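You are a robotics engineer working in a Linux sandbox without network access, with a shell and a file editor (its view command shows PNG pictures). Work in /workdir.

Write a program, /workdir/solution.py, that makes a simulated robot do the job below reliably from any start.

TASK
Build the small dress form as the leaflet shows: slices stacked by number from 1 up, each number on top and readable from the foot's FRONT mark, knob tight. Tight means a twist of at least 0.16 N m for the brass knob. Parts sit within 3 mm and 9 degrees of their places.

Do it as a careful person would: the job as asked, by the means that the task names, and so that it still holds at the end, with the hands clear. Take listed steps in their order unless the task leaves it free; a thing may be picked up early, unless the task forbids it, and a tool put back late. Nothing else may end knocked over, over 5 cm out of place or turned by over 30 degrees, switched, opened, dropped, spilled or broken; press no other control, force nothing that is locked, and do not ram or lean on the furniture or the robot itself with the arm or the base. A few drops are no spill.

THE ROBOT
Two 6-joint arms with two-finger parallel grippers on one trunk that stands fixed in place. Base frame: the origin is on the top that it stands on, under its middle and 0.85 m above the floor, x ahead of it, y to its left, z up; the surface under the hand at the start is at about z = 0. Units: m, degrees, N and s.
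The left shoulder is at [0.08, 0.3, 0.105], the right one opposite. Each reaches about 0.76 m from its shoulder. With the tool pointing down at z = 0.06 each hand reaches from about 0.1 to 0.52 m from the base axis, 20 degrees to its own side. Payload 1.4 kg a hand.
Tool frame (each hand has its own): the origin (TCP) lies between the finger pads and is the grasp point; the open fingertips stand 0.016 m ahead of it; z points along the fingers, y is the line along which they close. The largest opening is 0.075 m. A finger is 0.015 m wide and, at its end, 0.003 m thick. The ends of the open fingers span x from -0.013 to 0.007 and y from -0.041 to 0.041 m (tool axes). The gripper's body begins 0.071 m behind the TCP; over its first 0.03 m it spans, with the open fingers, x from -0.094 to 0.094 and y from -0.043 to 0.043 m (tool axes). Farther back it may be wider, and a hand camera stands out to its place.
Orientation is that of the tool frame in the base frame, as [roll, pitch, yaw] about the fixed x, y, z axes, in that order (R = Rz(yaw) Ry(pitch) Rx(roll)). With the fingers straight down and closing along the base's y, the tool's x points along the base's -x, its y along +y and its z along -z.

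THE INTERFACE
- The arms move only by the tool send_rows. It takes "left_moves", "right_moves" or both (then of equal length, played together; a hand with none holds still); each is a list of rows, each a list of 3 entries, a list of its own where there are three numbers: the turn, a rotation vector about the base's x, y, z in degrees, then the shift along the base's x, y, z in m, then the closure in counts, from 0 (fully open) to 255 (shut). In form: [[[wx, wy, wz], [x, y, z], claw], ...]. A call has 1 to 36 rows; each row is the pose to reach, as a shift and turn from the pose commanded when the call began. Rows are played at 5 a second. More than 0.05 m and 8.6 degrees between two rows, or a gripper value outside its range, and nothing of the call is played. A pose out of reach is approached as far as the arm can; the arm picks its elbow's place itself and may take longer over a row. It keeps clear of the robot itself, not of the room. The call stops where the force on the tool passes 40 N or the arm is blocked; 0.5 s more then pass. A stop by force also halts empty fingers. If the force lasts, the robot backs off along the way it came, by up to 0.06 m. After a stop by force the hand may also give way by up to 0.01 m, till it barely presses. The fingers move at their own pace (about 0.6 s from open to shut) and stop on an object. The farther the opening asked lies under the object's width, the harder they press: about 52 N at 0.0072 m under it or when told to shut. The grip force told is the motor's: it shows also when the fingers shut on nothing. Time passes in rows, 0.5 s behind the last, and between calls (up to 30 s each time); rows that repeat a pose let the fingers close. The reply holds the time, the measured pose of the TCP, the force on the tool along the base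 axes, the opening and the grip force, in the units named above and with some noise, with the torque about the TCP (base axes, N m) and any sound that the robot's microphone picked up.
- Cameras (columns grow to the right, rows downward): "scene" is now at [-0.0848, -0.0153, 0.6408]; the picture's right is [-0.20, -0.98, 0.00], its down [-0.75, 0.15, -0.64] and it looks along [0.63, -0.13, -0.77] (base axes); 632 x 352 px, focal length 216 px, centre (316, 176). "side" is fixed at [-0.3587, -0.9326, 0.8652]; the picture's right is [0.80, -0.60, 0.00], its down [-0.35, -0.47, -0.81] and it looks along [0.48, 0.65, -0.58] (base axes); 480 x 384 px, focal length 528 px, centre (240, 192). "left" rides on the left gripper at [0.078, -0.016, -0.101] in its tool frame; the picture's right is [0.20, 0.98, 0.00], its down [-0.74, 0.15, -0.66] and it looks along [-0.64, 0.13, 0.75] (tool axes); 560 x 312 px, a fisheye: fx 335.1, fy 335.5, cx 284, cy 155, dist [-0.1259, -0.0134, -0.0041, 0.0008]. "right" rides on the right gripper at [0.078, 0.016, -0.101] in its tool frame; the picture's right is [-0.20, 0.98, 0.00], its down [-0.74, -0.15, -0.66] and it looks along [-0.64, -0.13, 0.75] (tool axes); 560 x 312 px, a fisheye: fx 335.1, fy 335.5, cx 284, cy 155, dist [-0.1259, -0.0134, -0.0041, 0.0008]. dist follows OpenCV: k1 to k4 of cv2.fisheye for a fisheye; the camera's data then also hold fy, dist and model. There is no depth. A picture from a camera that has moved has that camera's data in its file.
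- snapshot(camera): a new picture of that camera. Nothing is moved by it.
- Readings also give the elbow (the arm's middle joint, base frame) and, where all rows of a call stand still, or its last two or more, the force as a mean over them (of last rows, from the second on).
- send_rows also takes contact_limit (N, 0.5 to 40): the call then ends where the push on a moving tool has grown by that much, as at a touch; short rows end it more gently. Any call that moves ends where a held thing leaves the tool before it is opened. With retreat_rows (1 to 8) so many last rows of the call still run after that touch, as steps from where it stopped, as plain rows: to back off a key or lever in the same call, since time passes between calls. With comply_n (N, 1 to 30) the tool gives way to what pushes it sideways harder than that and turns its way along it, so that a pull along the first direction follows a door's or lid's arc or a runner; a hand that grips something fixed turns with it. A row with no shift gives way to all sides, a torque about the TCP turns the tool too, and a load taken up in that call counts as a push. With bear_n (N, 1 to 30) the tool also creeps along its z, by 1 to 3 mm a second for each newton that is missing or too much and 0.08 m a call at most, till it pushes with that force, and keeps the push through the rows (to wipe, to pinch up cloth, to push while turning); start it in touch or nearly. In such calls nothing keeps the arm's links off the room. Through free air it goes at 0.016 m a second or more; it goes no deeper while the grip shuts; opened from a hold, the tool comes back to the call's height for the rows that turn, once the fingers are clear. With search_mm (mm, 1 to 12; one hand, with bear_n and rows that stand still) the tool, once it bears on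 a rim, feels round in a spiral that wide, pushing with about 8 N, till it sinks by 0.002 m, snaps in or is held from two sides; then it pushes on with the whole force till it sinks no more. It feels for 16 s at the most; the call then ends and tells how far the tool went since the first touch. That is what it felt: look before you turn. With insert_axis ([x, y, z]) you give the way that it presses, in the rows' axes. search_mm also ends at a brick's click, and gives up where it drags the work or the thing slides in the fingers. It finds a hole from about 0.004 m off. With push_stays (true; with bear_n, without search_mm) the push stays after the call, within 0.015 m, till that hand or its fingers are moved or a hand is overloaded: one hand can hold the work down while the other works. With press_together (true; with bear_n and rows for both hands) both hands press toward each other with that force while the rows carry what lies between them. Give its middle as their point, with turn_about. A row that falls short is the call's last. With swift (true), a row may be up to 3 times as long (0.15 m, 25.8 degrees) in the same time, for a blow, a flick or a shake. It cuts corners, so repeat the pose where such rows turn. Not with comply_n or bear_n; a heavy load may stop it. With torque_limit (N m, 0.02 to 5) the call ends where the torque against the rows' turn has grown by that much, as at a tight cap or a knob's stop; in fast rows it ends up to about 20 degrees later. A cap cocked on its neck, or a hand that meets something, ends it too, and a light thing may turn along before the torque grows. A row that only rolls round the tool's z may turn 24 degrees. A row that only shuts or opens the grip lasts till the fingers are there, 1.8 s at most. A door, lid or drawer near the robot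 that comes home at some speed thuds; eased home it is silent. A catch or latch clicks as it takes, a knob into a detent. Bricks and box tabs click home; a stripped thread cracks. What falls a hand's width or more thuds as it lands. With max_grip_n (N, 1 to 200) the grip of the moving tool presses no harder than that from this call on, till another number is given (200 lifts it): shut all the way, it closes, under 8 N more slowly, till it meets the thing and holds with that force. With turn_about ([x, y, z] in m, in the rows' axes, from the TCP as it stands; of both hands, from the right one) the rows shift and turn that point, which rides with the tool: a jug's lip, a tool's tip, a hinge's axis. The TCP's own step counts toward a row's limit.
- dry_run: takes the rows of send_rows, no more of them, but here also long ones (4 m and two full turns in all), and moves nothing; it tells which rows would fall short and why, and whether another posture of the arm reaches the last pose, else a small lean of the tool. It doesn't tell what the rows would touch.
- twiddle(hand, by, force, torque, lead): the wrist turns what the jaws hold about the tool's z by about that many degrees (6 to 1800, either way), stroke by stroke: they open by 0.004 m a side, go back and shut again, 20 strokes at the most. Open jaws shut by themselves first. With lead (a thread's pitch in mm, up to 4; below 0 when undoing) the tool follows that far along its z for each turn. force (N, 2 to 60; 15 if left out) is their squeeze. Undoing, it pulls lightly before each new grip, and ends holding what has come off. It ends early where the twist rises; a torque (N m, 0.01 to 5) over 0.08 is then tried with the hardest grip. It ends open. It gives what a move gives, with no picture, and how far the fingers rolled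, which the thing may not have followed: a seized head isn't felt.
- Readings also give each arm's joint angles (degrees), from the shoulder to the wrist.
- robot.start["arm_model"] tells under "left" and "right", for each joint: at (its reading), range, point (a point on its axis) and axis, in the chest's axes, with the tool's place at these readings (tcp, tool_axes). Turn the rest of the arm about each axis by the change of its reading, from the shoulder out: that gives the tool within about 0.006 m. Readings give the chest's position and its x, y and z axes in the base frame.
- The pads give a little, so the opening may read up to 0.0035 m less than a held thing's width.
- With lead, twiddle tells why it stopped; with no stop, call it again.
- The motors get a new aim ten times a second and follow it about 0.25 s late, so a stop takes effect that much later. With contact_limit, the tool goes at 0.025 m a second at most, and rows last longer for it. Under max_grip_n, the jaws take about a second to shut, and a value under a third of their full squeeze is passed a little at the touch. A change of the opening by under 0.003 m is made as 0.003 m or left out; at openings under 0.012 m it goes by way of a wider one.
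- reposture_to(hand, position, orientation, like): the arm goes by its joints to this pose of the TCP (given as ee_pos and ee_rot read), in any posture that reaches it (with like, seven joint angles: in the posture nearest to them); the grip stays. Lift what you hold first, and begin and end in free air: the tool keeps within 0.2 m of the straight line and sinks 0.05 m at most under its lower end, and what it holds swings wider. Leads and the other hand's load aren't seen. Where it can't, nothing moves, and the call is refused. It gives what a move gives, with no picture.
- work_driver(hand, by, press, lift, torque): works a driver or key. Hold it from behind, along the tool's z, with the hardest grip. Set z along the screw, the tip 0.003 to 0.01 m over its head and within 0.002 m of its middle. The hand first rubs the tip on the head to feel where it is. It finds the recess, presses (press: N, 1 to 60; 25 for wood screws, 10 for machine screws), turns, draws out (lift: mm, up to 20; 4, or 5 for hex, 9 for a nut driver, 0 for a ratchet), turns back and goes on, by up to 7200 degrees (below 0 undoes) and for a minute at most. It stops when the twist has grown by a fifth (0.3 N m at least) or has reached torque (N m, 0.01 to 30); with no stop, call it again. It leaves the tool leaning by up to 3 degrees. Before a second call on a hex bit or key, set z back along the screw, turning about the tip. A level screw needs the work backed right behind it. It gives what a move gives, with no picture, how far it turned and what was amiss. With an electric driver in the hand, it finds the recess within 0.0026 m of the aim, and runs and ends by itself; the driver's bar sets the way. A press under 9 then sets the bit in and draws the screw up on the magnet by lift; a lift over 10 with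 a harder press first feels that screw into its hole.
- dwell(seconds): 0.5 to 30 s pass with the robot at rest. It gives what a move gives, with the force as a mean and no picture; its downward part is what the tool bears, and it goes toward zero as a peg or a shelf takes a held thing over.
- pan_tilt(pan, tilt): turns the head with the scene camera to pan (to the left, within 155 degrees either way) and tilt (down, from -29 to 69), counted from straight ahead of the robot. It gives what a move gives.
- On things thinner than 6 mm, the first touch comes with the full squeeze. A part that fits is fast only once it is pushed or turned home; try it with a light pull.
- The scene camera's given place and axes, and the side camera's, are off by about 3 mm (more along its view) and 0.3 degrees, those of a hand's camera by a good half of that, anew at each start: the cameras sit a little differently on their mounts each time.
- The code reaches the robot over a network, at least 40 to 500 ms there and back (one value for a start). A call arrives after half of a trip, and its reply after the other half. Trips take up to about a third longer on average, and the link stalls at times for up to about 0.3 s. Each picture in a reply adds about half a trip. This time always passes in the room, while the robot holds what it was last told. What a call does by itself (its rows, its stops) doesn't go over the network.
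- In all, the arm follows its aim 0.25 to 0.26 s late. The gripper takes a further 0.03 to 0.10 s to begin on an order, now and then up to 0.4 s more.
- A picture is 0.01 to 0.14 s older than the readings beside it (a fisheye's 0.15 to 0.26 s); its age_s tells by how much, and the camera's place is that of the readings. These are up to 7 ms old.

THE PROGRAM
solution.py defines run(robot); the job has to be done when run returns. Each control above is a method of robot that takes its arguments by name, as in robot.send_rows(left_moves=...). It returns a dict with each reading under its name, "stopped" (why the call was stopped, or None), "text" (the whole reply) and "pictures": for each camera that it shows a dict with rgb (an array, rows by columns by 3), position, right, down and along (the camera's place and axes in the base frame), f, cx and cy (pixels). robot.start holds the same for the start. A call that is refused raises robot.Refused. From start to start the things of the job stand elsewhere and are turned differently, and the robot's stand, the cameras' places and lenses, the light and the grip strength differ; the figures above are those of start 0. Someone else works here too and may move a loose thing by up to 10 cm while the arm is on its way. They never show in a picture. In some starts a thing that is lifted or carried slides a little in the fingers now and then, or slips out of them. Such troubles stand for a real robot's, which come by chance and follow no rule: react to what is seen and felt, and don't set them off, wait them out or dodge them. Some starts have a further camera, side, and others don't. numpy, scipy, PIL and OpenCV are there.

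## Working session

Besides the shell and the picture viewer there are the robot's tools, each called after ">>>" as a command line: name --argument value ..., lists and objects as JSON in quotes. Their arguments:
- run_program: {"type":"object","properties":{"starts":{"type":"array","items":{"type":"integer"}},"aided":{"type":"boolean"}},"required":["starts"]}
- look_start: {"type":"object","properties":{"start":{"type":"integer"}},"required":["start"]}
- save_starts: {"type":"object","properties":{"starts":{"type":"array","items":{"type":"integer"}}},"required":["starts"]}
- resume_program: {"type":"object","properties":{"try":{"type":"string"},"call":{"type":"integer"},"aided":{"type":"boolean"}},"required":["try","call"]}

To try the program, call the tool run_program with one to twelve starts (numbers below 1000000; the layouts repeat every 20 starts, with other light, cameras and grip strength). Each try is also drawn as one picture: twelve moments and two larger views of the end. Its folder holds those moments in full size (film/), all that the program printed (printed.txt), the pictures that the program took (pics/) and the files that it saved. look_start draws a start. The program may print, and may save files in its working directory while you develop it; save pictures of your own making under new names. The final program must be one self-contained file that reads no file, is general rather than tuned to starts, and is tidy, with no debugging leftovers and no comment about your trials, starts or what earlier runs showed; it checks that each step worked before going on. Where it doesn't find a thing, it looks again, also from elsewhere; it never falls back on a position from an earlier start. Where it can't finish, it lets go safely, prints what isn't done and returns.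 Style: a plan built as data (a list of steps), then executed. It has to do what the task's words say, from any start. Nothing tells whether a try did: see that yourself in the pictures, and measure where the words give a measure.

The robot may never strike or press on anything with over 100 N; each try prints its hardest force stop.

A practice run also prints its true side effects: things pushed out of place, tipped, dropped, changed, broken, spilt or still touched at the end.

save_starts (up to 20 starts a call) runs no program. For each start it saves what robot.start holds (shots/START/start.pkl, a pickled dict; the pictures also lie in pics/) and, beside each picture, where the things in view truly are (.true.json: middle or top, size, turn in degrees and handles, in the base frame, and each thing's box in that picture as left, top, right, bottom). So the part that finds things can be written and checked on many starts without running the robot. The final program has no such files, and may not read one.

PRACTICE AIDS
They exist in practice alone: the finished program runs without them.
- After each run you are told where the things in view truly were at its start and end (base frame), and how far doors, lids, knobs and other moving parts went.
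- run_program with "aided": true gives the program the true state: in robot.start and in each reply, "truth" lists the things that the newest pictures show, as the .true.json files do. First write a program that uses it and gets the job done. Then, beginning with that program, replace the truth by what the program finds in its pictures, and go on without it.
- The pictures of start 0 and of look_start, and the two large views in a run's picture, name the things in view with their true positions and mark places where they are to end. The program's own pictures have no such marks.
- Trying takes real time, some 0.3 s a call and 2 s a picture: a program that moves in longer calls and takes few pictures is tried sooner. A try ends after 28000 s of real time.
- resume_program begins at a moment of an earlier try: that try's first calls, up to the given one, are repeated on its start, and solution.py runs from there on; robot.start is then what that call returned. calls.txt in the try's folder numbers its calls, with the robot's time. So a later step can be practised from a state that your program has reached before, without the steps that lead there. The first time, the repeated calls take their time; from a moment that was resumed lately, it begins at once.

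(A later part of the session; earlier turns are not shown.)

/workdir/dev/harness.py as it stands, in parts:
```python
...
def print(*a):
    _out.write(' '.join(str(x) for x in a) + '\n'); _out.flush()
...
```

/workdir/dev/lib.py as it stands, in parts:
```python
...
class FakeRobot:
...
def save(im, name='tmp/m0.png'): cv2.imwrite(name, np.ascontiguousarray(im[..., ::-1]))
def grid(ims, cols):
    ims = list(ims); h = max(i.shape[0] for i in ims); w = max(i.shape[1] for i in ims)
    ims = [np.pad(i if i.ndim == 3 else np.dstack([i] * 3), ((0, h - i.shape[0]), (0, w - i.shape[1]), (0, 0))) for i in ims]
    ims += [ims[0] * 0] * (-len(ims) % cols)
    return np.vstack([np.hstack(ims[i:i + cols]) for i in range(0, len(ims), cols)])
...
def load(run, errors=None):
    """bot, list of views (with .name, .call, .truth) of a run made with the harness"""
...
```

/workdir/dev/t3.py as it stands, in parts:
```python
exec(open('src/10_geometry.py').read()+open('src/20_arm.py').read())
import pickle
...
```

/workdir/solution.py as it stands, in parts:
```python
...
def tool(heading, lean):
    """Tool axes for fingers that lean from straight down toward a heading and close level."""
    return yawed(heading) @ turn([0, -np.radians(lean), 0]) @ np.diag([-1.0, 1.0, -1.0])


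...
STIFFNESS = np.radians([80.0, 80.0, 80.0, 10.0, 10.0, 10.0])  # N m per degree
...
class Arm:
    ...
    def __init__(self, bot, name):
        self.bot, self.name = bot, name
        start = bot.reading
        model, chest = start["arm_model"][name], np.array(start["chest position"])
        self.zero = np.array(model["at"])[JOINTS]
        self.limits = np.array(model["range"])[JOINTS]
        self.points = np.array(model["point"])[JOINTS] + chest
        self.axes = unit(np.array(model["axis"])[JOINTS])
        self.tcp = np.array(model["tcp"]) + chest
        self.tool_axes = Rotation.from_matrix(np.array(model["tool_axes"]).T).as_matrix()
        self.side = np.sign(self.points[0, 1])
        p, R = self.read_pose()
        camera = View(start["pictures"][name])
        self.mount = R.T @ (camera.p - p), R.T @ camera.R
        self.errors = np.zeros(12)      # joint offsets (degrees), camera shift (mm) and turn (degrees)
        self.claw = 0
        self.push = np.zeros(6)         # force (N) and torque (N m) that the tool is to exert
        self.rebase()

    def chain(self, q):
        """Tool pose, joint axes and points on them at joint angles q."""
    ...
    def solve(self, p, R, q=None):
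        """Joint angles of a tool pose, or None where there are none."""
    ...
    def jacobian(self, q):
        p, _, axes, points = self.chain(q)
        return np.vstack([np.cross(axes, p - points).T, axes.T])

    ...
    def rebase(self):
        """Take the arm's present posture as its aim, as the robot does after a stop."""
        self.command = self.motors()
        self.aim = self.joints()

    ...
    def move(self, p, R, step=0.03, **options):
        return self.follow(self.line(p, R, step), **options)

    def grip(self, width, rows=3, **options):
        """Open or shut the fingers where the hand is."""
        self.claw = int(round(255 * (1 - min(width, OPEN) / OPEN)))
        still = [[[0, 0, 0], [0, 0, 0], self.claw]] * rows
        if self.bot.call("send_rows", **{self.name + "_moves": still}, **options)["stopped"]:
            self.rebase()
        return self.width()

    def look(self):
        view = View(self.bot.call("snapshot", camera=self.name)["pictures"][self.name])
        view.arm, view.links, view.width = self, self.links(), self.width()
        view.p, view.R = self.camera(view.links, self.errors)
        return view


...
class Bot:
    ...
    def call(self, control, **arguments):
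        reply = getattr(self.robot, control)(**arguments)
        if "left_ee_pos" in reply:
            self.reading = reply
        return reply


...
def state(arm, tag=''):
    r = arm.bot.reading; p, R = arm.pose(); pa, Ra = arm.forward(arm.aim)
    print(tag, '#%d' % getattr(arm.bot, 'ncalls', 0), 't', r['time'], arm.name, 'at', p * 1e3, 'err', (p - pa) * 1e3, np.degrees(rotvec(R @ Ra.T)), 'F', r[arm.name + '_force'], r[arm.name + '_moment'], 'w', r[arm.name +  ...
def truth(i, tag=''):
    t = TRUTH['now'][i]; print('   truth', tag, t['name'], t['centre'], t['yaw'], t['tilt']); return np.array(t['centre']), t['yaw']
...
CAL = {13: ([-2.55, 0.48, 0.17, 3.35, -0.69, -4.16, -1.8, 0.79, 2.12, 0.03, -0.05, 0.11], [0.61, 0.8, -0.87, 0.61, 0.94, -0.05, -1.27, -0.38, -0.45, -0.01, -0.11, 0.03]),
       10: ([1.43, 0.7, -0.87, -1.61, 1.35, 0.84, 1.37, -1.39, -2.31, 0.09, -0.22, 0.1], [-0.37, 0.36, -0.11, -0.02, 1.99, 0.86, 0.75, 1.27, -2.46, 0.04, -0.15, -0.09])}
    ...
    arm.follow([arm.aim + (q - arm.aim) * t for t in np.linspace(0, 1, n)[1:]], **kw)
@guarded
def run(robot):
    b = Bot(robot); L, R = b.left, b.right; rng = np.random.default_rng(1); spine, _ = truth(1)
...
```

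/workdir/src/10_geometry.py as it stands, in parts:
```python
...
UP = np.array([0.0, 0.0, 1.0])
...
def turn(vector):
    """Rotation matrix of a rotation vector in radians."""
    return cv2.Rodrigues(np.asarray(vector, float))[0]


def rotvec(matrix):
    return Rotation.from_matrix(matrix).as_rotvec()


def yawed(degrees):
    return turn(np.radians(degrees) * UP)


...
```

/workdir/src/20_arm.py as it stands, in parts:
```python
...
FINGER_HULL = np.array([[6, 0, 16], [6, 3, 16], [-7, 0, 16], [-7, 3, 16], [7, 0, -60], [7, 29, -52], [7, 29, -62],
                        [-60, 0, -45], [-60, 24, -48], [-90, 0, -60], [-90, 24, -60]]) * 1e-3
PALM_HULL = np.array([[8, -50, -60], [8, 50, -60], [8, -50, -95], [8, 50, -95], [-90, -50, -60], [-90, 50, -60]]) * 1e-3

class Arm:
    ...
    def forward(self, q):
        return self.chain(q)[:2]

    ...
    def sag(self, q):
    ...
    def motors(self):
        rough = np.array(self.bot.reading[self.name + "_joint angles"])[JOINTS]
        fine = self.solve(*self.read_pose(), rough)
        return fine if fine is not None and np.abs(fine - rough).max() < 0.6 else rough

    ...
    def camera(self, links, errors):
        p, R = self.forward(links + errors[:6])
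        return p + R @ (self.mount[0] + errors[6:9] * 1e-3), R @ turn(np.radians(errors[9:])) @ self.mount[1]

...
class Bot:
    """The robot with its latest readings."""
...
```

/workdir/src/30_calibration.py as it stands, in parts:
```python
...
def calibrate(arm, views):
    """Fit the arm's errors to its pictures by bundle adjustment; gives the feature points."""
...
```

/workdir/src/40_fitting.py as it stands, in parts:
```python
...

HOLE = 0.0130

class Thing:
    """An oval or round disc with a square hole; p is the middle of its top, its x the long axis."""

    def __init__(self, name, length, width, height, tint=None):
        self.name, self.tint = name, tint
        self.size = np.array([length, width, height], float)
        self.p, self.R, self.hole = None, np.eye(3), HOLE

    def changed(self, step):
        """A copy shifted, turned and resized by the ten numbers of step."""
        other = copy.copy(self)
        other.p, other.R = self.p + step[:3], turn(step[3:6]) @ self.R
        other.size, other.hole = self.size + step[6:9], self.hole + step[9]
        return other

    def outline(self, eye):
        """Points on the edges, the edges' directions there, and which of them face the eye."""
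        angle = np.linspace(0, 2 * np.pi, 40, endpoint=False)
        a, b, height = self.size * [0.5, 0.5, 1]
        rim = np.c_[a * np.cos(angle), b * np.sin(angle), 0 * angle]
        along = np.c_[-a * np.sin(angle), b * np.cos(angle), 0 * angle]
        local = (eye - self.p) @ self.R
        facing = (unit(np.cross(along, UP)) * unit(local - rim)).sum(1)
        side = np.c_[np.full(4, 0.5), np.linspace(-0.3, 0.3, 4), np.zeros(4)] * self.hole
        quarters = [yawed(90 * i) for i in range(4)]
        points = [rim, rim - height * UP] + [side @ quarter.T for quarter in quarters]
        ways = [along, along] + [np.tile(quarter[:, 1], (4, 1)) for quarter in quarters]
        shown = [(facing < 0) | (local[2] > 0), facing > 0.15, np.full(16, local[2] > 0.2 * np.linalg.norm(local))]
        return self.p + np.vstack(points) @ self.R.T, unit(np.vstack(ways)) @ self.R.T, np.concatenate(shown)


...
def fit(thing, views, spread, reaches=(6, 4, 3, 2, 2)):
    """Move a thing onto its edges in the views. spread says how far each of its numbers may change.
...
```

View /workdir/tmp/m0.png

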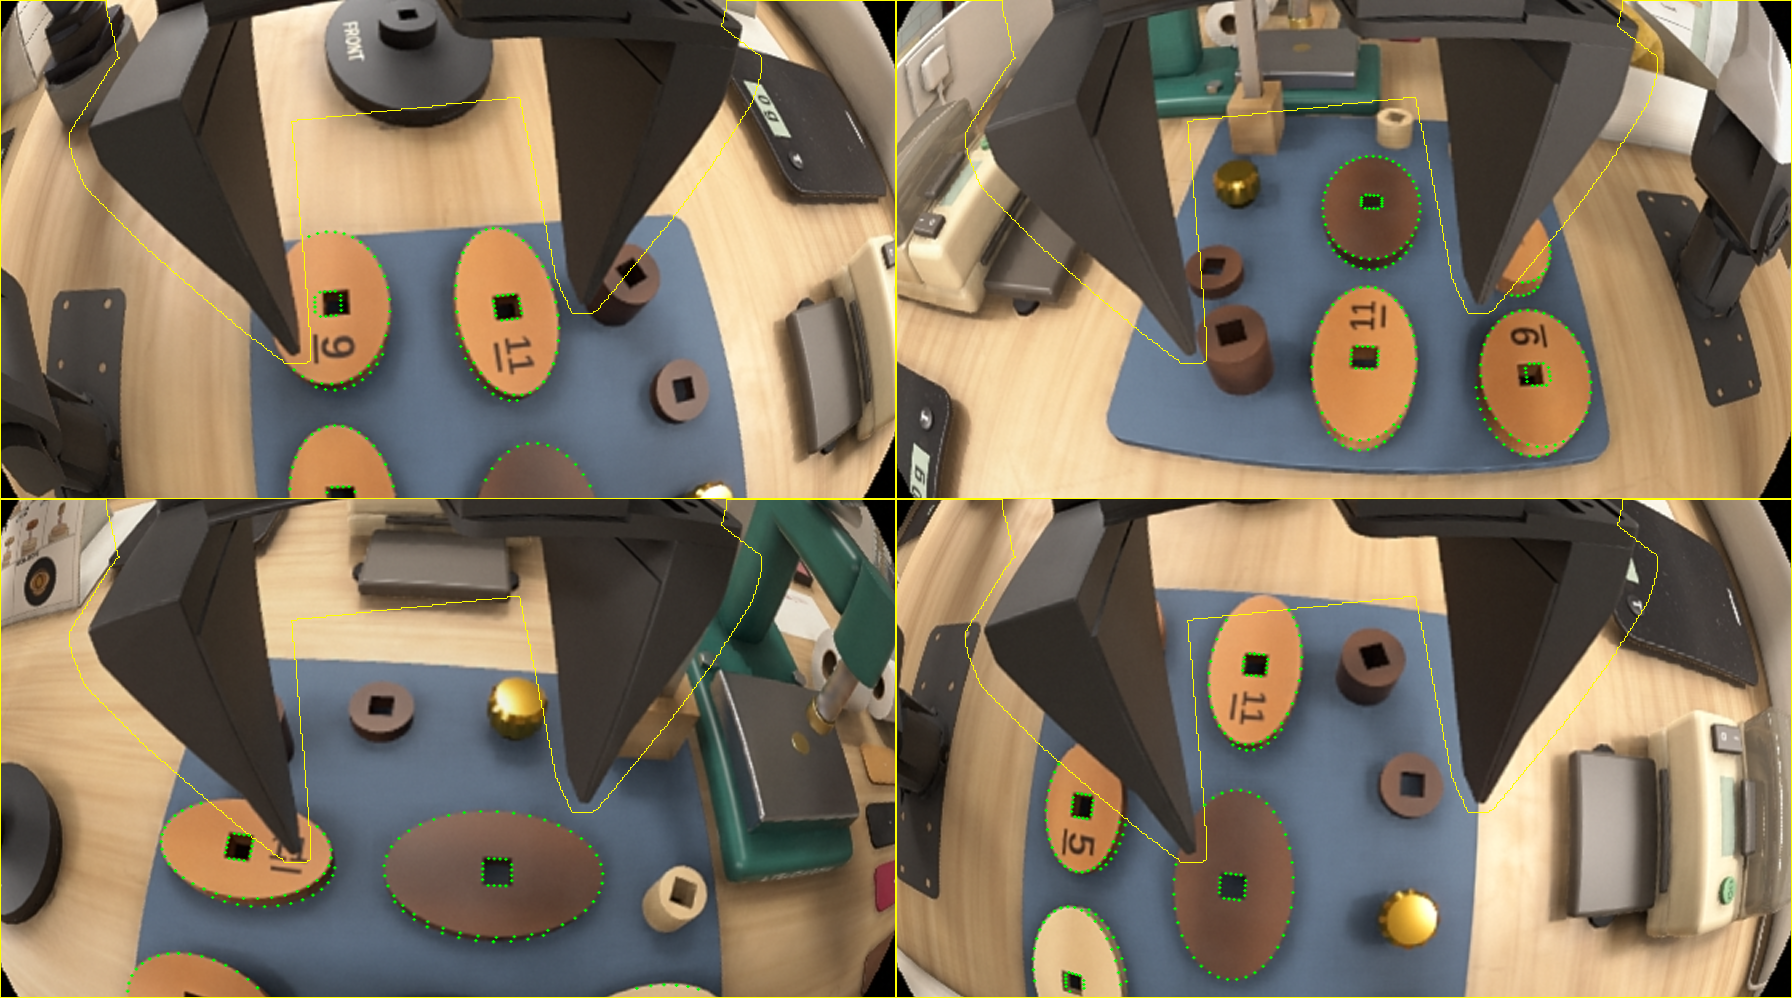

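```bash
cd /workdir && python3 - <<'EOF'
s=open('src/40_fitting.py').read()
s=s.replace('''    """An oval or round disc with a square hole; p is the middle of its top, its x the long axis."""

    def __init__(self, name, length, width, height, tint=None):
        self.name, self.tint = name, tint
        self.size = np.array([length, width, height], float)
        self.p, self.R, self.hole = None, np.eye(3), HOLE
''','''    """An oval or round disc with a square hole. p is the middle of the hole's top, x the long axis;
    the disc's own middle lies bulge along y from the hole."""

    def __init__(self, name, length, width, height, bulge=0.0, tint=None):
        self.name, self.tint = name, tint
        self.size = np.array([length, width, height], float)
        self.p, self.R, self.bulge, self.hole = None, np.eye(3), bulge, HOLE
''')
s=s.replace("other.size, other.hole = self.size + step[6:9], self.hole + step[9]","other.size, other.bulge, other.hole = self.size + step[6:9], self.bulge + step[9], self.hole + step[10]")
s=s.replace("rim = np.c_[a * np.cos(angle), b * np.sin(angle), 0 * angle]","rim = np.c_[a * np.cos(angle), b * np.sin(angle) + self.bulge, 0 * angle]")
s=s.replace("HOLE = 0.0130","HOLE = 0.0125")
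open('src/40_fitting.py','w').write(s)
s=open('src/20_arm.py').read()
s=s.replace("PALM_HULL = np.array([[8, -50, -60], [8, 50, -60], [8, -50, -95], [8, 50, -95], [-90, -50, -60], [-90, 50, -60]]) * 1e-3","PALM_HULL = np.array([[8, -50, -68], [8, 50, -68], [8, -50, -95], [8, 50, -95], [-90, -50, -62], [-90, 50, -62]]) * 1e-3")
s=s.replace("[-60, 0, -45], [-60, 24, -48], [-90, 0, -60], [-90, 24, -60]","[-55, 0, -43], [-60, 24, -48], [-80, 0, -60], [-90, 24, -60]")
open('src/20_arm.py','w').write(s)
EOF
cat > dev/t9.py <<'EOF'
import lib
from lib import *
lib.POSE_SPREAD=POSE_SPREAD*8
D=[]
for run in ('runs/008_start13','runs/008_start10','runs/008_start16','runs/008_start7'):
  b,V=load(run)
  for a in (b.right,b.left):
    W=[v for v in V if v.name==a.name]; X=calibrate(a,W); print(run,a.name,a.errors,len(X))
    A=[];B=[]
    for i,t in enumerate(b.robot.start['truth'][3:]):
        if t['centre'][1]*a.side<0 or (run[-1]=='7' and i==4): continue
        th=Thing('s',*t['size']); th.p=np.array(t['centre'])+UP*t['size'][2]/2; th.R=yawed(t['yaw']); c=th.p.copy()
        th.p[2]=t['foot_top_z'][1]
        f=fit(th,W,[.01,.01,.01,0,0,.1,0,0,0,.004,0],(16,12,10,8,6,4)); f=fit(f,W,[.01,.01,.01,.1,.1,.1,.01,.01,.01,.01,.01])
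        m=f.p+f.R[:,1]*f.bulge
        if run[-1] in '03': print('  ',i,th.p*1e3,(m-th.p)*1e3,np.degrees(rotvec(f.R@th.R.T)),th.size*1e3,f.size*1e3,'bulge %.2f hole %.2f sup %.2f'%(f.bulge*1e3,f.hole*1e3,f.support))
        if f.support>.9: A.append(m); B.append(th.p)
    A=np.array(A);B=np.array(B); a0,b0=A.mean(0),B.mean(0)
    G=Rotation.align_vectors(B-b0,A-a0)[0].as_matrix(); s=np.sqrt(((B-b0)**2).sum()/((A-a0)**2).sum())
    print('  align n',len(A),'rot',np.degrees(rotvec(G)),'scale %.4f'%s,'shift',(b0-a0)*1e3,'res',(s*(A-a0)@G.T+b0-B).std(0)*1e3)
    L=pickle.load(open(run+'/log.pkl','rb')); calls={e[1]:e[3] for e in L if e[0]=='call'}
    q=[]
    for v in W: b.reading=calls[v.call-1]; q.append(a.motors())
    D.append(dict(run=run,name=a.name,start=b.robot.start,q=np.array(q),links=np.array([v.links for v in W]),P=np.array([s*G@(v.p-a0)+b0 for v in W]),R=np.array([G@v.R for v in W])))
pickle.dump(D,open('tmp/abs.pkl','wb'))
EOF
time python3 dev/t9.py
```

```text
runs/008_start13 right [ 0.16  0.32 -0.02 -0.    0.82 -0.09 -1.01 -0.31 -0.22  0.01 -0.16  0.  ] 424
   0 [ 305. -347.   17.] [-3.17 -1.26 -2.15] [-0.2   1.22 -0.13] [96. 59.  9.] [95.09 58.46  8.36] bulge -0.05 hole 12.43 sup 0.99
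   2 [ 222. -414.   20.] [-3.08 -1.26 -0.33] [-0.15  1.07 -0.1 ] [87. 56. 12.] [86.5  55.78 11.24] bulge 1.96 hole 12.29 sup 0.98
   5 [ 222. -317.   20.] [-2.79 -1.6  -0.39] [-0.15  1.37 -0.  ] [69. 46. 12.] [68.68 45.67 11.21] bulge 0.07 hole 12.36 sup 0.98
   9 [ 222. -225.   20.] [-2.6  -1.39 -0.69] [-0.54  1.07  0.14] [78. 58. 12.] [77.52 57.77 11.29] bulge -3.99 hole 12.41 sup 0.96
   11 [ 305. -234.   20.] [-2.78 -1.52 -2.24] [-0.17  1.02 -0.17] [86. 48. 12.] [85.55 47.73 11.37] bulge -0.01 hole 12.34 sup 0.97
  align n 5 rot [ 0.09 -1.17  0.1 ] scale 1.0011 shift [2.88 1.41 1.16] res [0.08 0.15 0.06]
runs/008_start13 left [-0.42 -0.07  0.7   3.01 -0.71 -4.46 -0.77  1.15  0.1   0.09 -0.17  0.02] 688
   1 [305. 289.  20.] [-18.17   3.43  -0.11] [-0.46  0.91  0.13] [90. 58. 12.] [89.77 58.02 -0.  ] bulge -21.68 hole 14.52 sup 0.81
   3 [388. 380.  20.] [-10.77   6.64  -6.57] [ 6.3   0.44 25.5 ] [82. 54. 12.] [79.5  56.69  9.72] bulge -13.46 hole 18.47 sup 0.35
   4 [222. 187.  20.] [-17.63   2.07   1.11] [1.62 2.02 1.34] [75. 50. 12.] [78.33 50.45 10.87] bulge -17.96 hole 13.78 sup 0.67
   6 [222. 276.  20.] [-18.01   3.16   1.57] [-0.67  1.44  0.42] [62. 42. 12.] [62.09 42.14 11.4 ] bulge -13.47 hole 14.94 sup 0.86
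   7 [305. 389.  20.] [ 5.61  7.   -2.47] [ -4.38  -0.46 -46.22] [65. 49. 12.] [65.86 49.82 11.87] bulge 1.49 hole 10.32 sup 0.24
   8 [305. 185.  20.] [  7.37  -5.15 -11.37] [ 0.23 -0.75 54.45] [72. 53. 12.] [75.72 53.68  7.08] bulge 1.20 hole 13.40 sup 0.27
   10 [388. 189.  20.] [-17.89   4.34  -0.81] [-0.34  0.94  0.3 ] [80. 54. 12.] [79.74 54.02 11.26] bulge -17.45 hole 18.69 sup 0.85
   12 [222. 374.  20.] [-18.33   3.59   0.76] [-0.49  1.15  0.25] [94. 42. 12.] [93.86 42.1  11.26] bulge -12.99 hole 15.91 sup 0.85/workdir/dev/t9.py:18: RuntimeWarning: Mean of empty slice.
  A=np.array(A);B=np.array(B); a0,b0=A.mean(0),B.mean(0)
numpy/_core/_methods.py:144: RuntimeWarning: invalid value encountered in scalar divide
  ret = ret.dtype.type(ret / rcount)
Traceback (most recent call last):
  File "/workdir/dev/t9.py", line 19, in <module>
    G=Rotation.align_vectors(B-b0,A-a0)[0].as_matrix(); s=np.sqrt(((B-b0)**2).sum()/((A-a0)**2).sum())
      ~~~~~~~~~~~~~~~~~~~~~~^^^^^^^^^^^
  File "scipy/spatial/transform/_rotation.pyx", line 3510, in scipy.spatial.transform._rotation.Rotation.align_vectors
ValueError: Expected input `a` to have shape (3,) or (N, 3), got (0,)

real	0m21.923s
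user	0m28.857s
sys	0m0.620s
```

```bash
cd /workdir && python3 - <<'EOF'
s=open('dev/t9.py').read()
s=s.replace("    A=[];B=[]\n","""    A=[];B=[]
    t=[t for t in b.robot.start['truth'][4:] if t['centre'][1]*a.side>0][0 if a.side>0 else -1]; best=None
    for dx in (-.02,-.01,0,.01,.02):
      for dy in (-.01,0,.01):
        th=Thing('s',*t['size']); th.p=np.array(t['centre'])+UP*.006+[dx,dy,0]; th.R=yawed(t['yaw'])
        f=fit(th,W[::2],[.01,.01,.01,0,0,.03,0,0,0,0,0],(14,10,8,5,3))
        if best is None or f.support>best.support: best=f
    sh=best.p-np.array(t['centre'])-UP*.006
""")
s=s.replace("        f=fit(th,W,[.01,.01,.01,0,0,.1,0,0,0,.004,0],(16,12,10,8,6,4)); f","        f=fit(th.changed(np.r_[sh,np.zeros(8)]),W,[.01,.01,.01,0,0,.1,0,0,0,.004,0],(10,8,6,4)); f")
s=s.replace("if run[-1] in '03'","if run[-1] in '03' and a.side>0")
open('dev/t9.py','w').write(s)
EOF
time python3 dev/t9.py
```

```text
runs/008_start13 right [ 0.16  0.32 -0.02 -0.    0.82 -0.09 -1.01 -0.31 -0.22  0.01 -0.16  0.  ] 424
  align n 5 rot [ 0.09 -1.17  0.1 ] scale 1.0011 shift [2.88 1.41 1.16] res [0.07 0.15 0.06]
runs/008_start13 left [-0.42 -0.07  0.7   3.01 -0.71 -4.46 -0.77  1.15  0.1   0.09 -0.17  0.02] 688
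   1 [305. 289.  20.] [-18.19   3.39  -0.07] [-0.49  0.86  0.14] [90. 58. 12.] [89.8  57.99 11.2 ] bulge 0.93 hole 12.10 sup 0.99
   3 [388. 380.  20.] [-18.27   4.17  -2.21] [-0.53  0.74  0.09] [82. 54. 12.] [81.85 54.   11.23] bulge 1.93 hole 12.19 sup 0.98
   4 [222. 187.  20.] [-17.82   3.73   2.29] [-0.43  1.35  0.16] [75. 50. 12.] [74.77 50.03 11.23] bulge 1.07 hole 12.05 sup 0.98
   6 [222. 276.  20.] [-18.01   3.15   1.58] [-0.65  1.4   0.37] [62. 42. 12.] [62.09 42.14 11.4 ] bulge 0.02 hole 11.98 sup 0.98
   7 [305. 389.  20.] [-18.35   3.36  -0.68] [-0.47  0.89  0.29] [65. 49. 12.] [65.19 49.28 11.48] bulge -1.00 hole 11.91 sup 0.98
   8 [305. 185.  20.] [-17.92   4.25   0.71] [-0.35  0.81  0.46] [72. 53. 12.] [71.77 53.03 11.23] bulge -2.05 hole 12.06 sup 0.98
   10 [388. 189.  20.] [-17.91   4.34  -0.76] [-0.35  0.85  0.29] [80. 54. 12.] [79.76 53.97 11.3 ] bulge -2.04 hole 11.99 sup 0.98
   12 [222. 374.  20.] [-18.32   3.59   0.79] [-0.49  1.16  0.26] [94. 42. 12.] [93.85 42.09 11.3 ] bulge 1.02 hole 12.01 sup 0.97
  align n 8 rot [ 0.43 -1.03 -0.17] scale 1.0013 shift [18.1  -3.75 -0.21] res [0.12 0.28 0.05]
runs/008_start10 right [ 0.42  0.07  0.13 -0.03  1.93  0.78  0.13  1.86 -1.56  0.06 -0.14 -0.03] 491
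  align n 5 rot [ 0.19 -1.13  0.05] scale 1.0027 shift [3.05 2.74 2.52] res [0.08 0.17 0.03]
runs/008_start10 left [ 0.92  0.25 -0.9  -1.25  1.43  0.74  1.8  -1.27 -1.19  0.08 -0.23  0.01] 659
   1 [305. 289.  20.] [ 6.06 -2.23 -2.21] [-0.34  0.72 -0.48] [90. 58. 12.] [89.74 57.82 11.25] bulge 0.92 hole 12.33 sup 0.95
   3 [388. 380.  20.] [ 7.01 -2.25 -3.9 ] [-0.33  0.73 -0.64] [82. 54. 12.] [81.94 53.95 11.41] bulge 1.97 hole 12.47 sup 0.97
   4 [222. 187.  20.] [ 5.47 -1.2  -0.5 ] [-0.1   1.03 -0.39] [75. 50. 12.] [74.81 49.83 11.26] bulge 1.06 hole 12.28 sup 0.99
   6 [222. 276.  20.] [ 6.09 -1.72 -0.69] [-0.19  1.01 -0.33] [62. 42. 12.] [62.09 42.15 11.45] bulge 0.02 hole 12.18 sup 0.97
   7 [305. 389.  20.] [ 6.93 -2.3  -2.29] [-0.16  0.89 -0.5 ] [65. 49. 12.] [65.14 49.16 11.77] bulge -1.02 hole 12.21 sup 0.99
   8 [305. 185.  20.] [ 5.37 -1.49 -2.06] [-0.15  0.95 -0.28] [72. 53. 12.] [71.94 52.84 11.3 ] bulge -2.03 hole 12.32 sup 0.98
   10 [388. 189.  20.] [ 5.42 -2.16 -3.59] [-0.04  0.66 -0.39] [80. 54. 12.] [79.83 53.79 11.34] bulge -2.09 hole 12.18 sup 0.97
   12 [222. 374.  20.] [ 6.74 -1.19 -0.98] [-0.12  1.19 -0.36] [94. 42. 12.] [93.93 42.01 11.5 ] bulge 0.97 hole 12.30 sup 0.97
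  align n 8 rot [ 0.09 -1.04  0.39] scale 1.0008 shift [-6.14  1.82  2.03] res [0.13 0.28 0.06]
runs/008_start16 right [ 0.28  0.33  0.21  0.86 -0.26  2.25 -1.83 -0.31  0.26 -0.12 -0.02  0.02] 452
  align n 5 rot [ 0.01 -1.27 -0.39] scale 0.9986 shift [ 7.86 -2.43  1.04] res [0.08 0.09 0.08]
runs/008_start16 left [ 1.41  0.62 -0.77 -0.61  0.78  3.19 -0.22  0.28  0.2  -0.11 -0.15 -0.04] 629
  align n 8 rot [ 0.02 -1.08  1.04] scale 0.9974 shift [-2.38  6.95  2.29] res [0.21 0.28 0.04]
runs/008_start7 right [-0.04 -0.38  0.62  3.77 -0.92  0.67 -0.11 -0.11 -0.03  0.07 -0.04  0.01] 392
  align n 5 rot [ 0.01 -0.33 -0.12] scale 0.9993 shift [19.87 -1.76 -0.35] res [0.09 0.16 0.07]
runs/008_start7 left [ 0.34  0.11 -0.46  1.16 -0.61  2.33 -2.7  -0.97 -0.12  0.09 -0.18  0.  ] 671
  align n 7 rot [ 0.11 -0.76  0.41] scale 1.0000 shift [ 4.76  4.32 -2.02] res [0.13 0.29 0.05]
real	1m28.586s
user	2m2.098s
sys	0m1.052s
```

```bash
cd /workdir && cat > dev/t10.py <<'EOF'
from lib import *
from scipy.optimize import least_squares
D=pickle.load(open('tmp/abs.pkl','rb'))
for d in D:
    b=Bot(FakeRobot(d['start'])); a=getattr(b,d['name'])
    def res(x):
        G=turn(np.radians(x[15:18])); o=a.points[0]; r=[]
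        for l,P,R in zip(d['links'],d['P'],d['R']):
            p,Rc=a.camera(l,np.r_[0,x[1:12]]); r.append(np.r_[(G@(p-o)+o+x[12:15]*1e-3-P)*1e3,np.degrees(rotvec(G@Rc@R.T))])
        return np.array(r)
    s=least_squares(lambda x:np.r_[(res(x)/[.4,.4,.4,.07,.07,.07]).ravel(),x[:12]/ERROR_SPREAD],np.zeros(18),loss='soft_l1'); x=s.x
    G=turn(np.radians(x[15:18])); o=a.points[0]
    q=a.motors(); p0,R0=a.forward(q); p,R=a.forward(q+a.sag(q)+np.r_[0,x[1:6]]); p=G@(p-o)+o+x[12:15]*1e-3
    print(d['run'][-2:],d['name'],'q',x[1:6],'mount',x[6:12],'base',x[12:],'\n     res',res(x).std(0),'start err',(p-p0)*1e3,np.degrees(rotvec(G@R@R0.T)),'J1 at',o*1e3,a.axes[0])
EOF
python3 dev/t10.py
```

```text
13 right q [ 0.35  0.11 -0.09  0.83 -0.07] mount [-0.94 -0.33 -0.39 -0.   -0.21  0.  ] base [ 2.12  1.04 -2.03  0.09 -1.18  0.28] 
     res [0.43 0.68 0.66 0.12 0.15 0.1 ] start err [-0.46  0.09 -0.96] [-0.75 -0.04  0.36] J1 at [  60.1 -300.1   64.1] [0. 0. 1.]
13 left q [-0.01  0.03  3.68 -0.7  -4.54] mount [-0.82  1.09  0.55  0.12 -0.22  0.  ] base [17.16 -3.62 -6.13  0.42 -1.05  0.28] 
     res [0.41 0.6  0.4  0.11 0.13 0.11] start err [-0.63 -0.85 -0.31] [-0.38  3.31 -4.22] J1 at [ 60.1 299.9  64.1] [ 0.  0. -1.]
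10 right q [ 0.21  0.37 -0.3   1.98  0.75] mount [ 0.3   2.2  -3.87  0.05 -0.17 -0.02] base [ 2.32  2.5  -1.68  0.24 -1.19  0.46] 
     res [0.61 0.56 0.72 0.13 0.17 0.12] start err [-0.4  -0.22 -0.92] [-1.76 -0.14 -0.28] J1 at [  60.  -300.1   64. ] [0. 0. 1.]
10 left q [ 0.29 -0.5  -1.66  1.45  0.68] mount [ 2.1  -1.37 -2.31  0.12 -0.27  0.01] base [-6.94 -0.14 -1.23  0.09 -1.03 -0.5 ] 
     res [0.41 1.35 0.77 0.36 0.11 0.11] start err [-0.34  0.4   0.38] [ 1.52 -2.13  0.21] J1 at [ 60.  299.9  64. ] [ 0.  0. -1.]
16 right q [ 0.27  0.07  1.12 -0.25  2.3 ] mount [-2.2  -0.31  0.32 -0.15 -0.03  0.02] base [ 7.3  -1.4  -4.21 -0.   -1.28 -0.08] 
     res [0.4  0.47 0.5  0.11 0.15 0.11] start err [-0.21  0.54 -0.89] [ 0.19  1.01 -2.38] J1 at [  60.  -299.9   64.2] [0. 0. 1.]
16 left q [ 0.57 -0.71 -0.55  0.75  3.24] mount [-0.52  0.4   0.41 -0.15 -0.18 -0.02] base [-3.19  2.75 -2.65  0.03 -1.13 -0.4 ] 
     res [0.53 0.57 0.42 0.18 0.12 0.14] start err [-0.4  -0.02 -0.49] [ 0.75 -0.99  2.84] J1 at [ 60.  300.1  64.2] [ 0.  0. -1.]
t7 right q [-0.16 -0.47  4.89 -0.98  0.57] mount [-0.56 -0.06 -1.    0.07 -0.01  0.01] base [19.75 -1.16 -7.38  0.03 -0.61 -0.27] 
     res [ 5.25 11.45  1.84  3.11  1.36  0.1 ] start err [-0.82  0.36 -0.05] [ 0.94  4.46 -0.88] J1 at [  59.9 -299.8   64.1] [0. 0. 1.]
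t7 left q [ 0.02 -0.8   1.68 -0.6   2.3 ] mount [-2.66 -1.    1.5   0.13 -0.21  0.01] base [ 5.    2.52 -5.74  0.11 -0.82  0.1 ] 
     res [3.57 2.36 0.39 0.24 0.25 0.13] start err [-0.98 -0.4  -0.18] [-0.45  0.93  2.41] J1 at [ 59.9 300.2  64.1] [ 0.  0. -1.]
```

```bash
cd /workdir && cat > dev/t11.py <<'EOF'
from lib import *
def crop(f,c,r=45,s=5):
    im=np.array(Image.open(f).convert('RGB').rotate(180)); x,y=c; return cv2.resize(im[max(y-r,0):y+r,x-r:x+r],None,fx=s,fy=s,interpolation=cv2.INTER_LANCZOS4)
save(grid([crop('runs/006_start13/pics/029_left.png',(290,90)),crop('runs/005_start13/pics/025_left.png',(312,180)),crop('runs/007_start13/pics/023_left.png',(295,200)),crop('runs/006_start13/pics/004_left.png',(290,185)),
 crop('runs/004_start10/pics/005_right.png',(252,185)),crop('runs/004_start10/pics/007_right.png',(255,185)),crop('runs/004_start13/pics/005_right.png',(252,185)),crop('runs/004_start13/pics/007_right.png',(255,185))],4))
EOF
python3 dev/t11.py
```

```text
(no output)
```

View /workdir/tmp/m0.png

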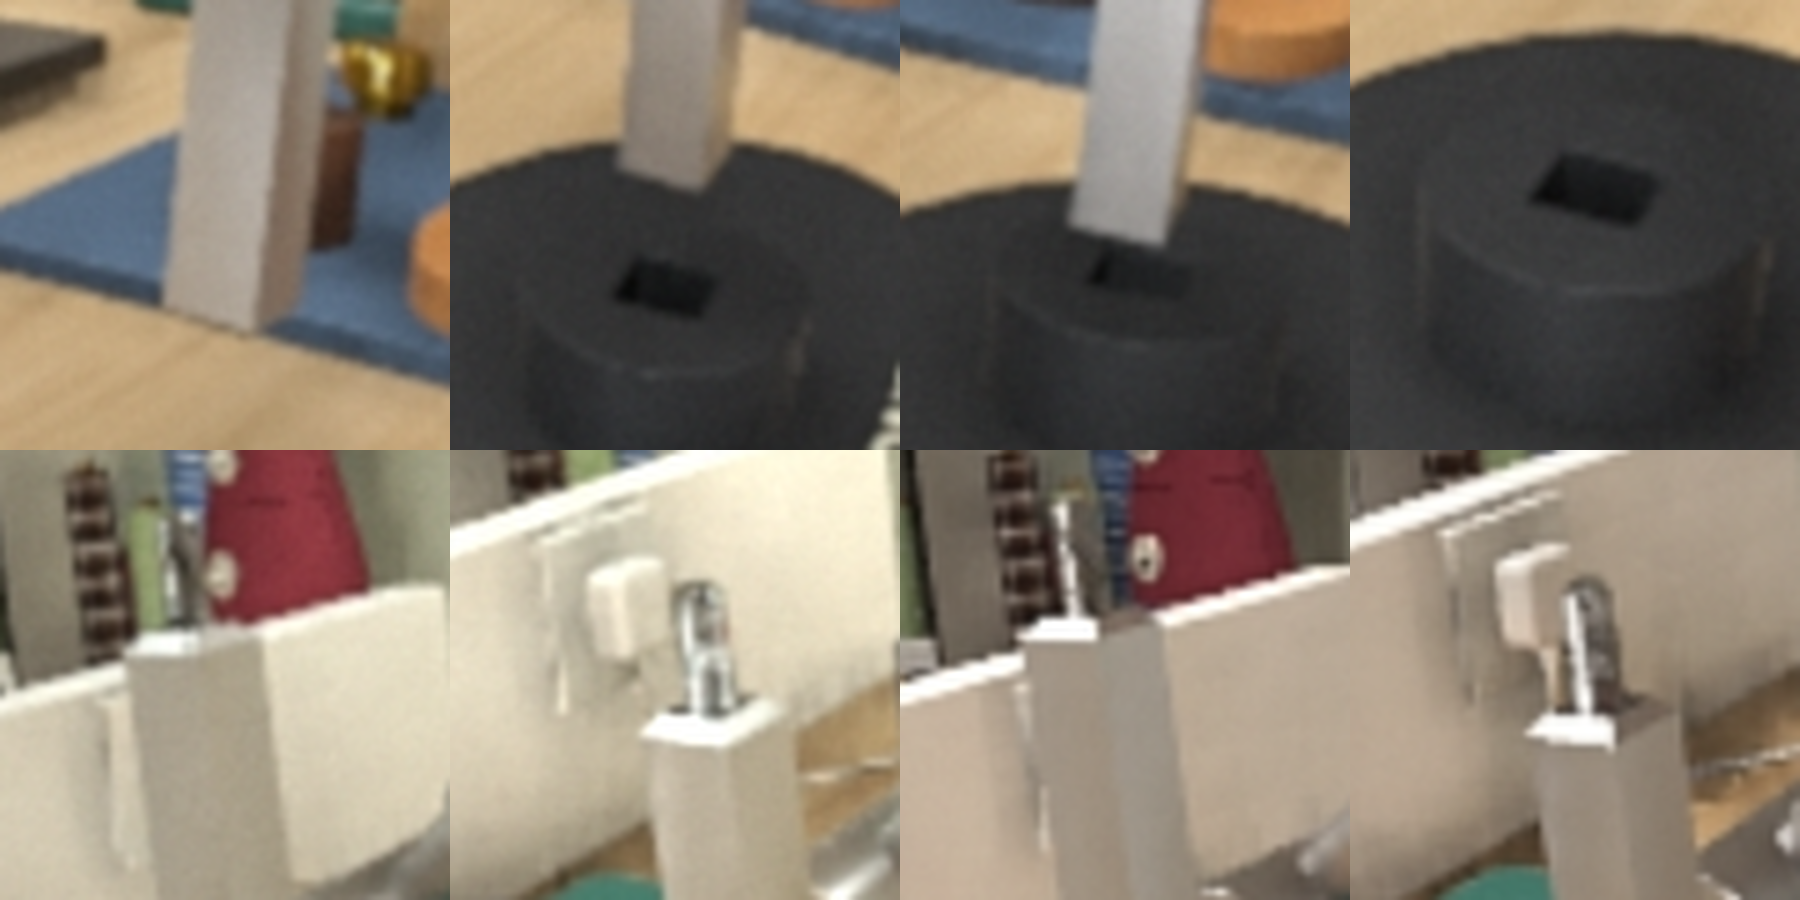

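```bash
cd /workdir && python3 - <<'EOF'
s=open('runs/007_start13/solution.py').read()
base=s[:s.index('@guarded\ndef run')]
base=base.replace("""        start = bot.reading
""","""        start = pickle.load(open('/workdir/shots/13/start.pkl','rb')); now = bot.reading; bot.reading = start
""").replace("""        self.rebase()

    def chain""","""        bot.reading = now; self.rebase()

    def chain""")
open('tmp/base007.py','w').write(base)
EOF
cat tmp/base007.py - > solution.py <<'EOF'
@guarded
def run(robot):
    b = Bot(robot); L, R = b.left, b.right
    L.errors[:], R.errors[:] = CAL[13]; L.rebase(); R.rebase()
    foot, fyaw = np.array([.274, -.029, 0]), -84
    R.push[2] = 1.4; R.claw = 255
    H = tool(fyaw + 180, 62); off = yawed(fyaw + 180) @ [-0.008, 0, 0]
    p = foot + off + [0, 0, 0.144]
    R.aim = q = R.solve(p, H); R.command = q - R.errors[:6] - R.sag(q) + R.push @ R.jacobian(q) / STIFFNESS
    state(R)
    R.move(p - 0.006 * UP, H, step=0.003, settle=True); state(R, 'down'); L.look(); truth(1)
    r = b.call('send_rows', right_moves=[[[0,0,0],[0,0,0],255]]*5, bear_n=4, search_mm=5, insert_axis=[0,0,-1]); print(r['text']); state(R); L.look(); truth(1); truth(0)
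    R.grip(0.05); state(R, 'open'); L.look(); truth(1); truth(0)
EOF
```

```text
(no output)
```

>>> resume_program --try "007_start13" --call 15 --aided true

```text
start 13: the program ran to its end; ended at 69 s after 6 calls; force stops 0; side effects: none; picture: runs/009_start13/film.png
truly, at the start (base frame, m): dress form foot middle [0.274, -0.029, 0.018], turned -84.0 degrees; square spine middle [0.39, -0.427, 0.142], turned -90.0 degrees; thick column middle [0.364, -0.231, 0.023], turned 23.0 degrees; oval hem plate middle [0.305, -0.347, 0.013], turned -90.0 degrees; plywood slice middle [0.305, 0.289, 0.014], turned -90.0 degrees; plywood slice middle [0.222, -0.414, 0.014], turned -90.0 degrees; plywood slice middle [0.388, 0.38, 0.014], turned -90.0 degrees; plywood slice middle [0.222, 0.187, 0.014], turned -90.0 degrees; plywood slice middle [0.222, -0.317, 0.014], turned -90.0 degrees; plywood slice middle [0.222, 0.276, 0.014], turned -90.0 degrees; plywood slice middle [0.305, 0.389, 0.014], turned -90.0 degrees; plywood slice middle [0.305, 0.185, 0.014], turned -90.0 degrees; plywood slice middle [0.222, -0.225, 0.014], turned -90.0 degrees; plywood slice middle [0.388, 0.189, 0.014], turned -90.0 degrees; plywood slice middle [0.305, -0.234, 0.014], turned -90.0 degrees; plywood slice middle [0.222, 0.374, 0.014], turned -90.0 degrees
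truly, at the end (base frame, m): dress form foot middle [0.274, -0.029, 0.018], turned -84.0 degrees; square spine middle [0.199, -0.023, 0.022], turned -69.0 degrees; thick column middle [0.364, -0.231, 0.023], turned 23.0 degrees; oval hem plate middle [0.305, -0.347, 0.013], turned -90.0 degrees; plywood slice middle [0.305, 0.289, 0.014], turned -90.0 degrees; plywood slice middle [0.222, -0.415, 0.014], turned -90.0 degrees; plywood slice middle [0.388, 0.38, 0.014], turned -90.0 degrees; plywood slice middle [0.222, 0.187, 0.014], turned -90.0 degrees; plywood slice middle [0.222, -0.318, 0.014], turned -90.0 degrees; plywood slice middle [0.222, 0.276, 0.014], turned -90.0 degrees; plywood slice middle [0.305, 0.389, 0.014], turned -90.0 degrees; plywood slice middle [0.305, 0.185, 0.014], turned -90.0 degrees; plywood slice middle [0.222, -0.225, 0.014], turned -90.0 degrees; plywood slice middle [0.388, 0.189, 0.014], turned -90.0 degrees; plywood slice middle [0.305, -0.234, 0.014], turned -90.0 degrees; plywood slice middle [0.222, 0.374, 0.014], turned -90.0 degrees
```

```bash
cd /workdir && ls runs; cat runs/009*/out.txt
```

```text
002_start0
003_start13
004_start10
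004_start13
004_start8
005_start13
006_start13
007_start13
008_start10
008_start13
008_start16
008_start7
009_start13
 #0 t 43.2 right at [275.45 -36.72 143.25] err [ 0.62  0.24 -0.75] [ 0.13  0.02 -0.03] F [1.1, 0.8, -1.4] [-0.01, -0.03, -0.02] w 0.0112 56.6
down #1 t 48.5 right at [274.16 -35.76 137.68] err [-0.68  1.2  -0.32] [ 0.15 -0.17  0.19] F [0.4, 0.6, -1.1] [-0.04, -0.01, 0.04] w 0.0112 56.9
   truth  square spine [0.273, -0.026, 0.171] 6.0 2
   !! note 3 left_mean force : [-0.07, -0.06, -0.05]
   !! note 3 right_mean force : [-0.11, -0.34, 4.16]
   !! note 3 the right tool went since the first touch : [-0.0009, -0.0066, -0.0011]
time: 67.0
left_ee_pos: [0.253, 0.0407, 0.1016]
left_ee_rot: [179.5, 35.9, 106.3]
left_force: [-0.4, 0.2, -0.1]
left_mean force: [-0.07, -0.06, -0.05]
left_moment: [0.02, -0.02, 0.06]
left_gripper_width: 0.075
left_grasp_force: 0.1
left_joint angles: [48.9, -9.6, 0.0, 122.9, 33.2, 76.2, -20.5]
left_elbow: [0.0441, 0.318, 0.365]
right_ee_pos: [0.2752, -0.0407, 0.1397]
right_ee_rot: [-160.0, 66.5, -63.9]
right_force: [2.5, -2.7, 6.9]
right_mean force: [-0.11, -0.34, 4.16]
right_moment: [-0.13, -0.08, 0.07]
right_gripper_width: 0.0112
right_grasp_force: 57.1
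right_joint angles: [28.9, -14.4, 0.0, 133.5, 15.0, 32.5, -47.8]
right_elbow: [0.02, -0.322, 0.3609]
right joints allow a turn about the tool's z of: [170.0, -70.0]
the right tool went since the first touch: [-0.0009, -0.0066, -0.0011]
chest position: [0.0001, -0.0001, 0.105]
chest axes: [[1.0, 0.0, 0.0001], [0.0, 1.0, 0.0], [-0.0001, 0.0, 1.0]]
head pan, tilt: [-4.8, 53.7]
 #3 t 67.0 right at [275.71 -40.01 134.68] err [ 0.87 -3.05 -3.32] [ 5.45 -6.45  1.86] F [2.5, -2.7, 6.9] [-0.13, -0.08, 0.07] w 0.0112 57.1
   truth  square spine [0.272, -0.032, 0.169] 7.0 9
   truth  dress form foot [0.274, -0.029, 0.018] -84.0 0
   !! note 5 left_mean force : [-0.05, 0.12, -0.07]
   !! note 5 right_mean force : [0.99, -0.73, 2.2]
open #5 t 69.0 right at [267.13 -45.14 120.94] err [ -7.7   -8.18 -17.06] [ 3.13 -3.39  1.05] F [0.3, -0.6, 1.2] [0.06, -0.02, 0.03] w 0.0503 0.0
   truth  square spine [0.199, -0.023, 0.022] -69.0 97
   truth  dress form foot [0.274, -0.029, 0.018] -84.0 0
```

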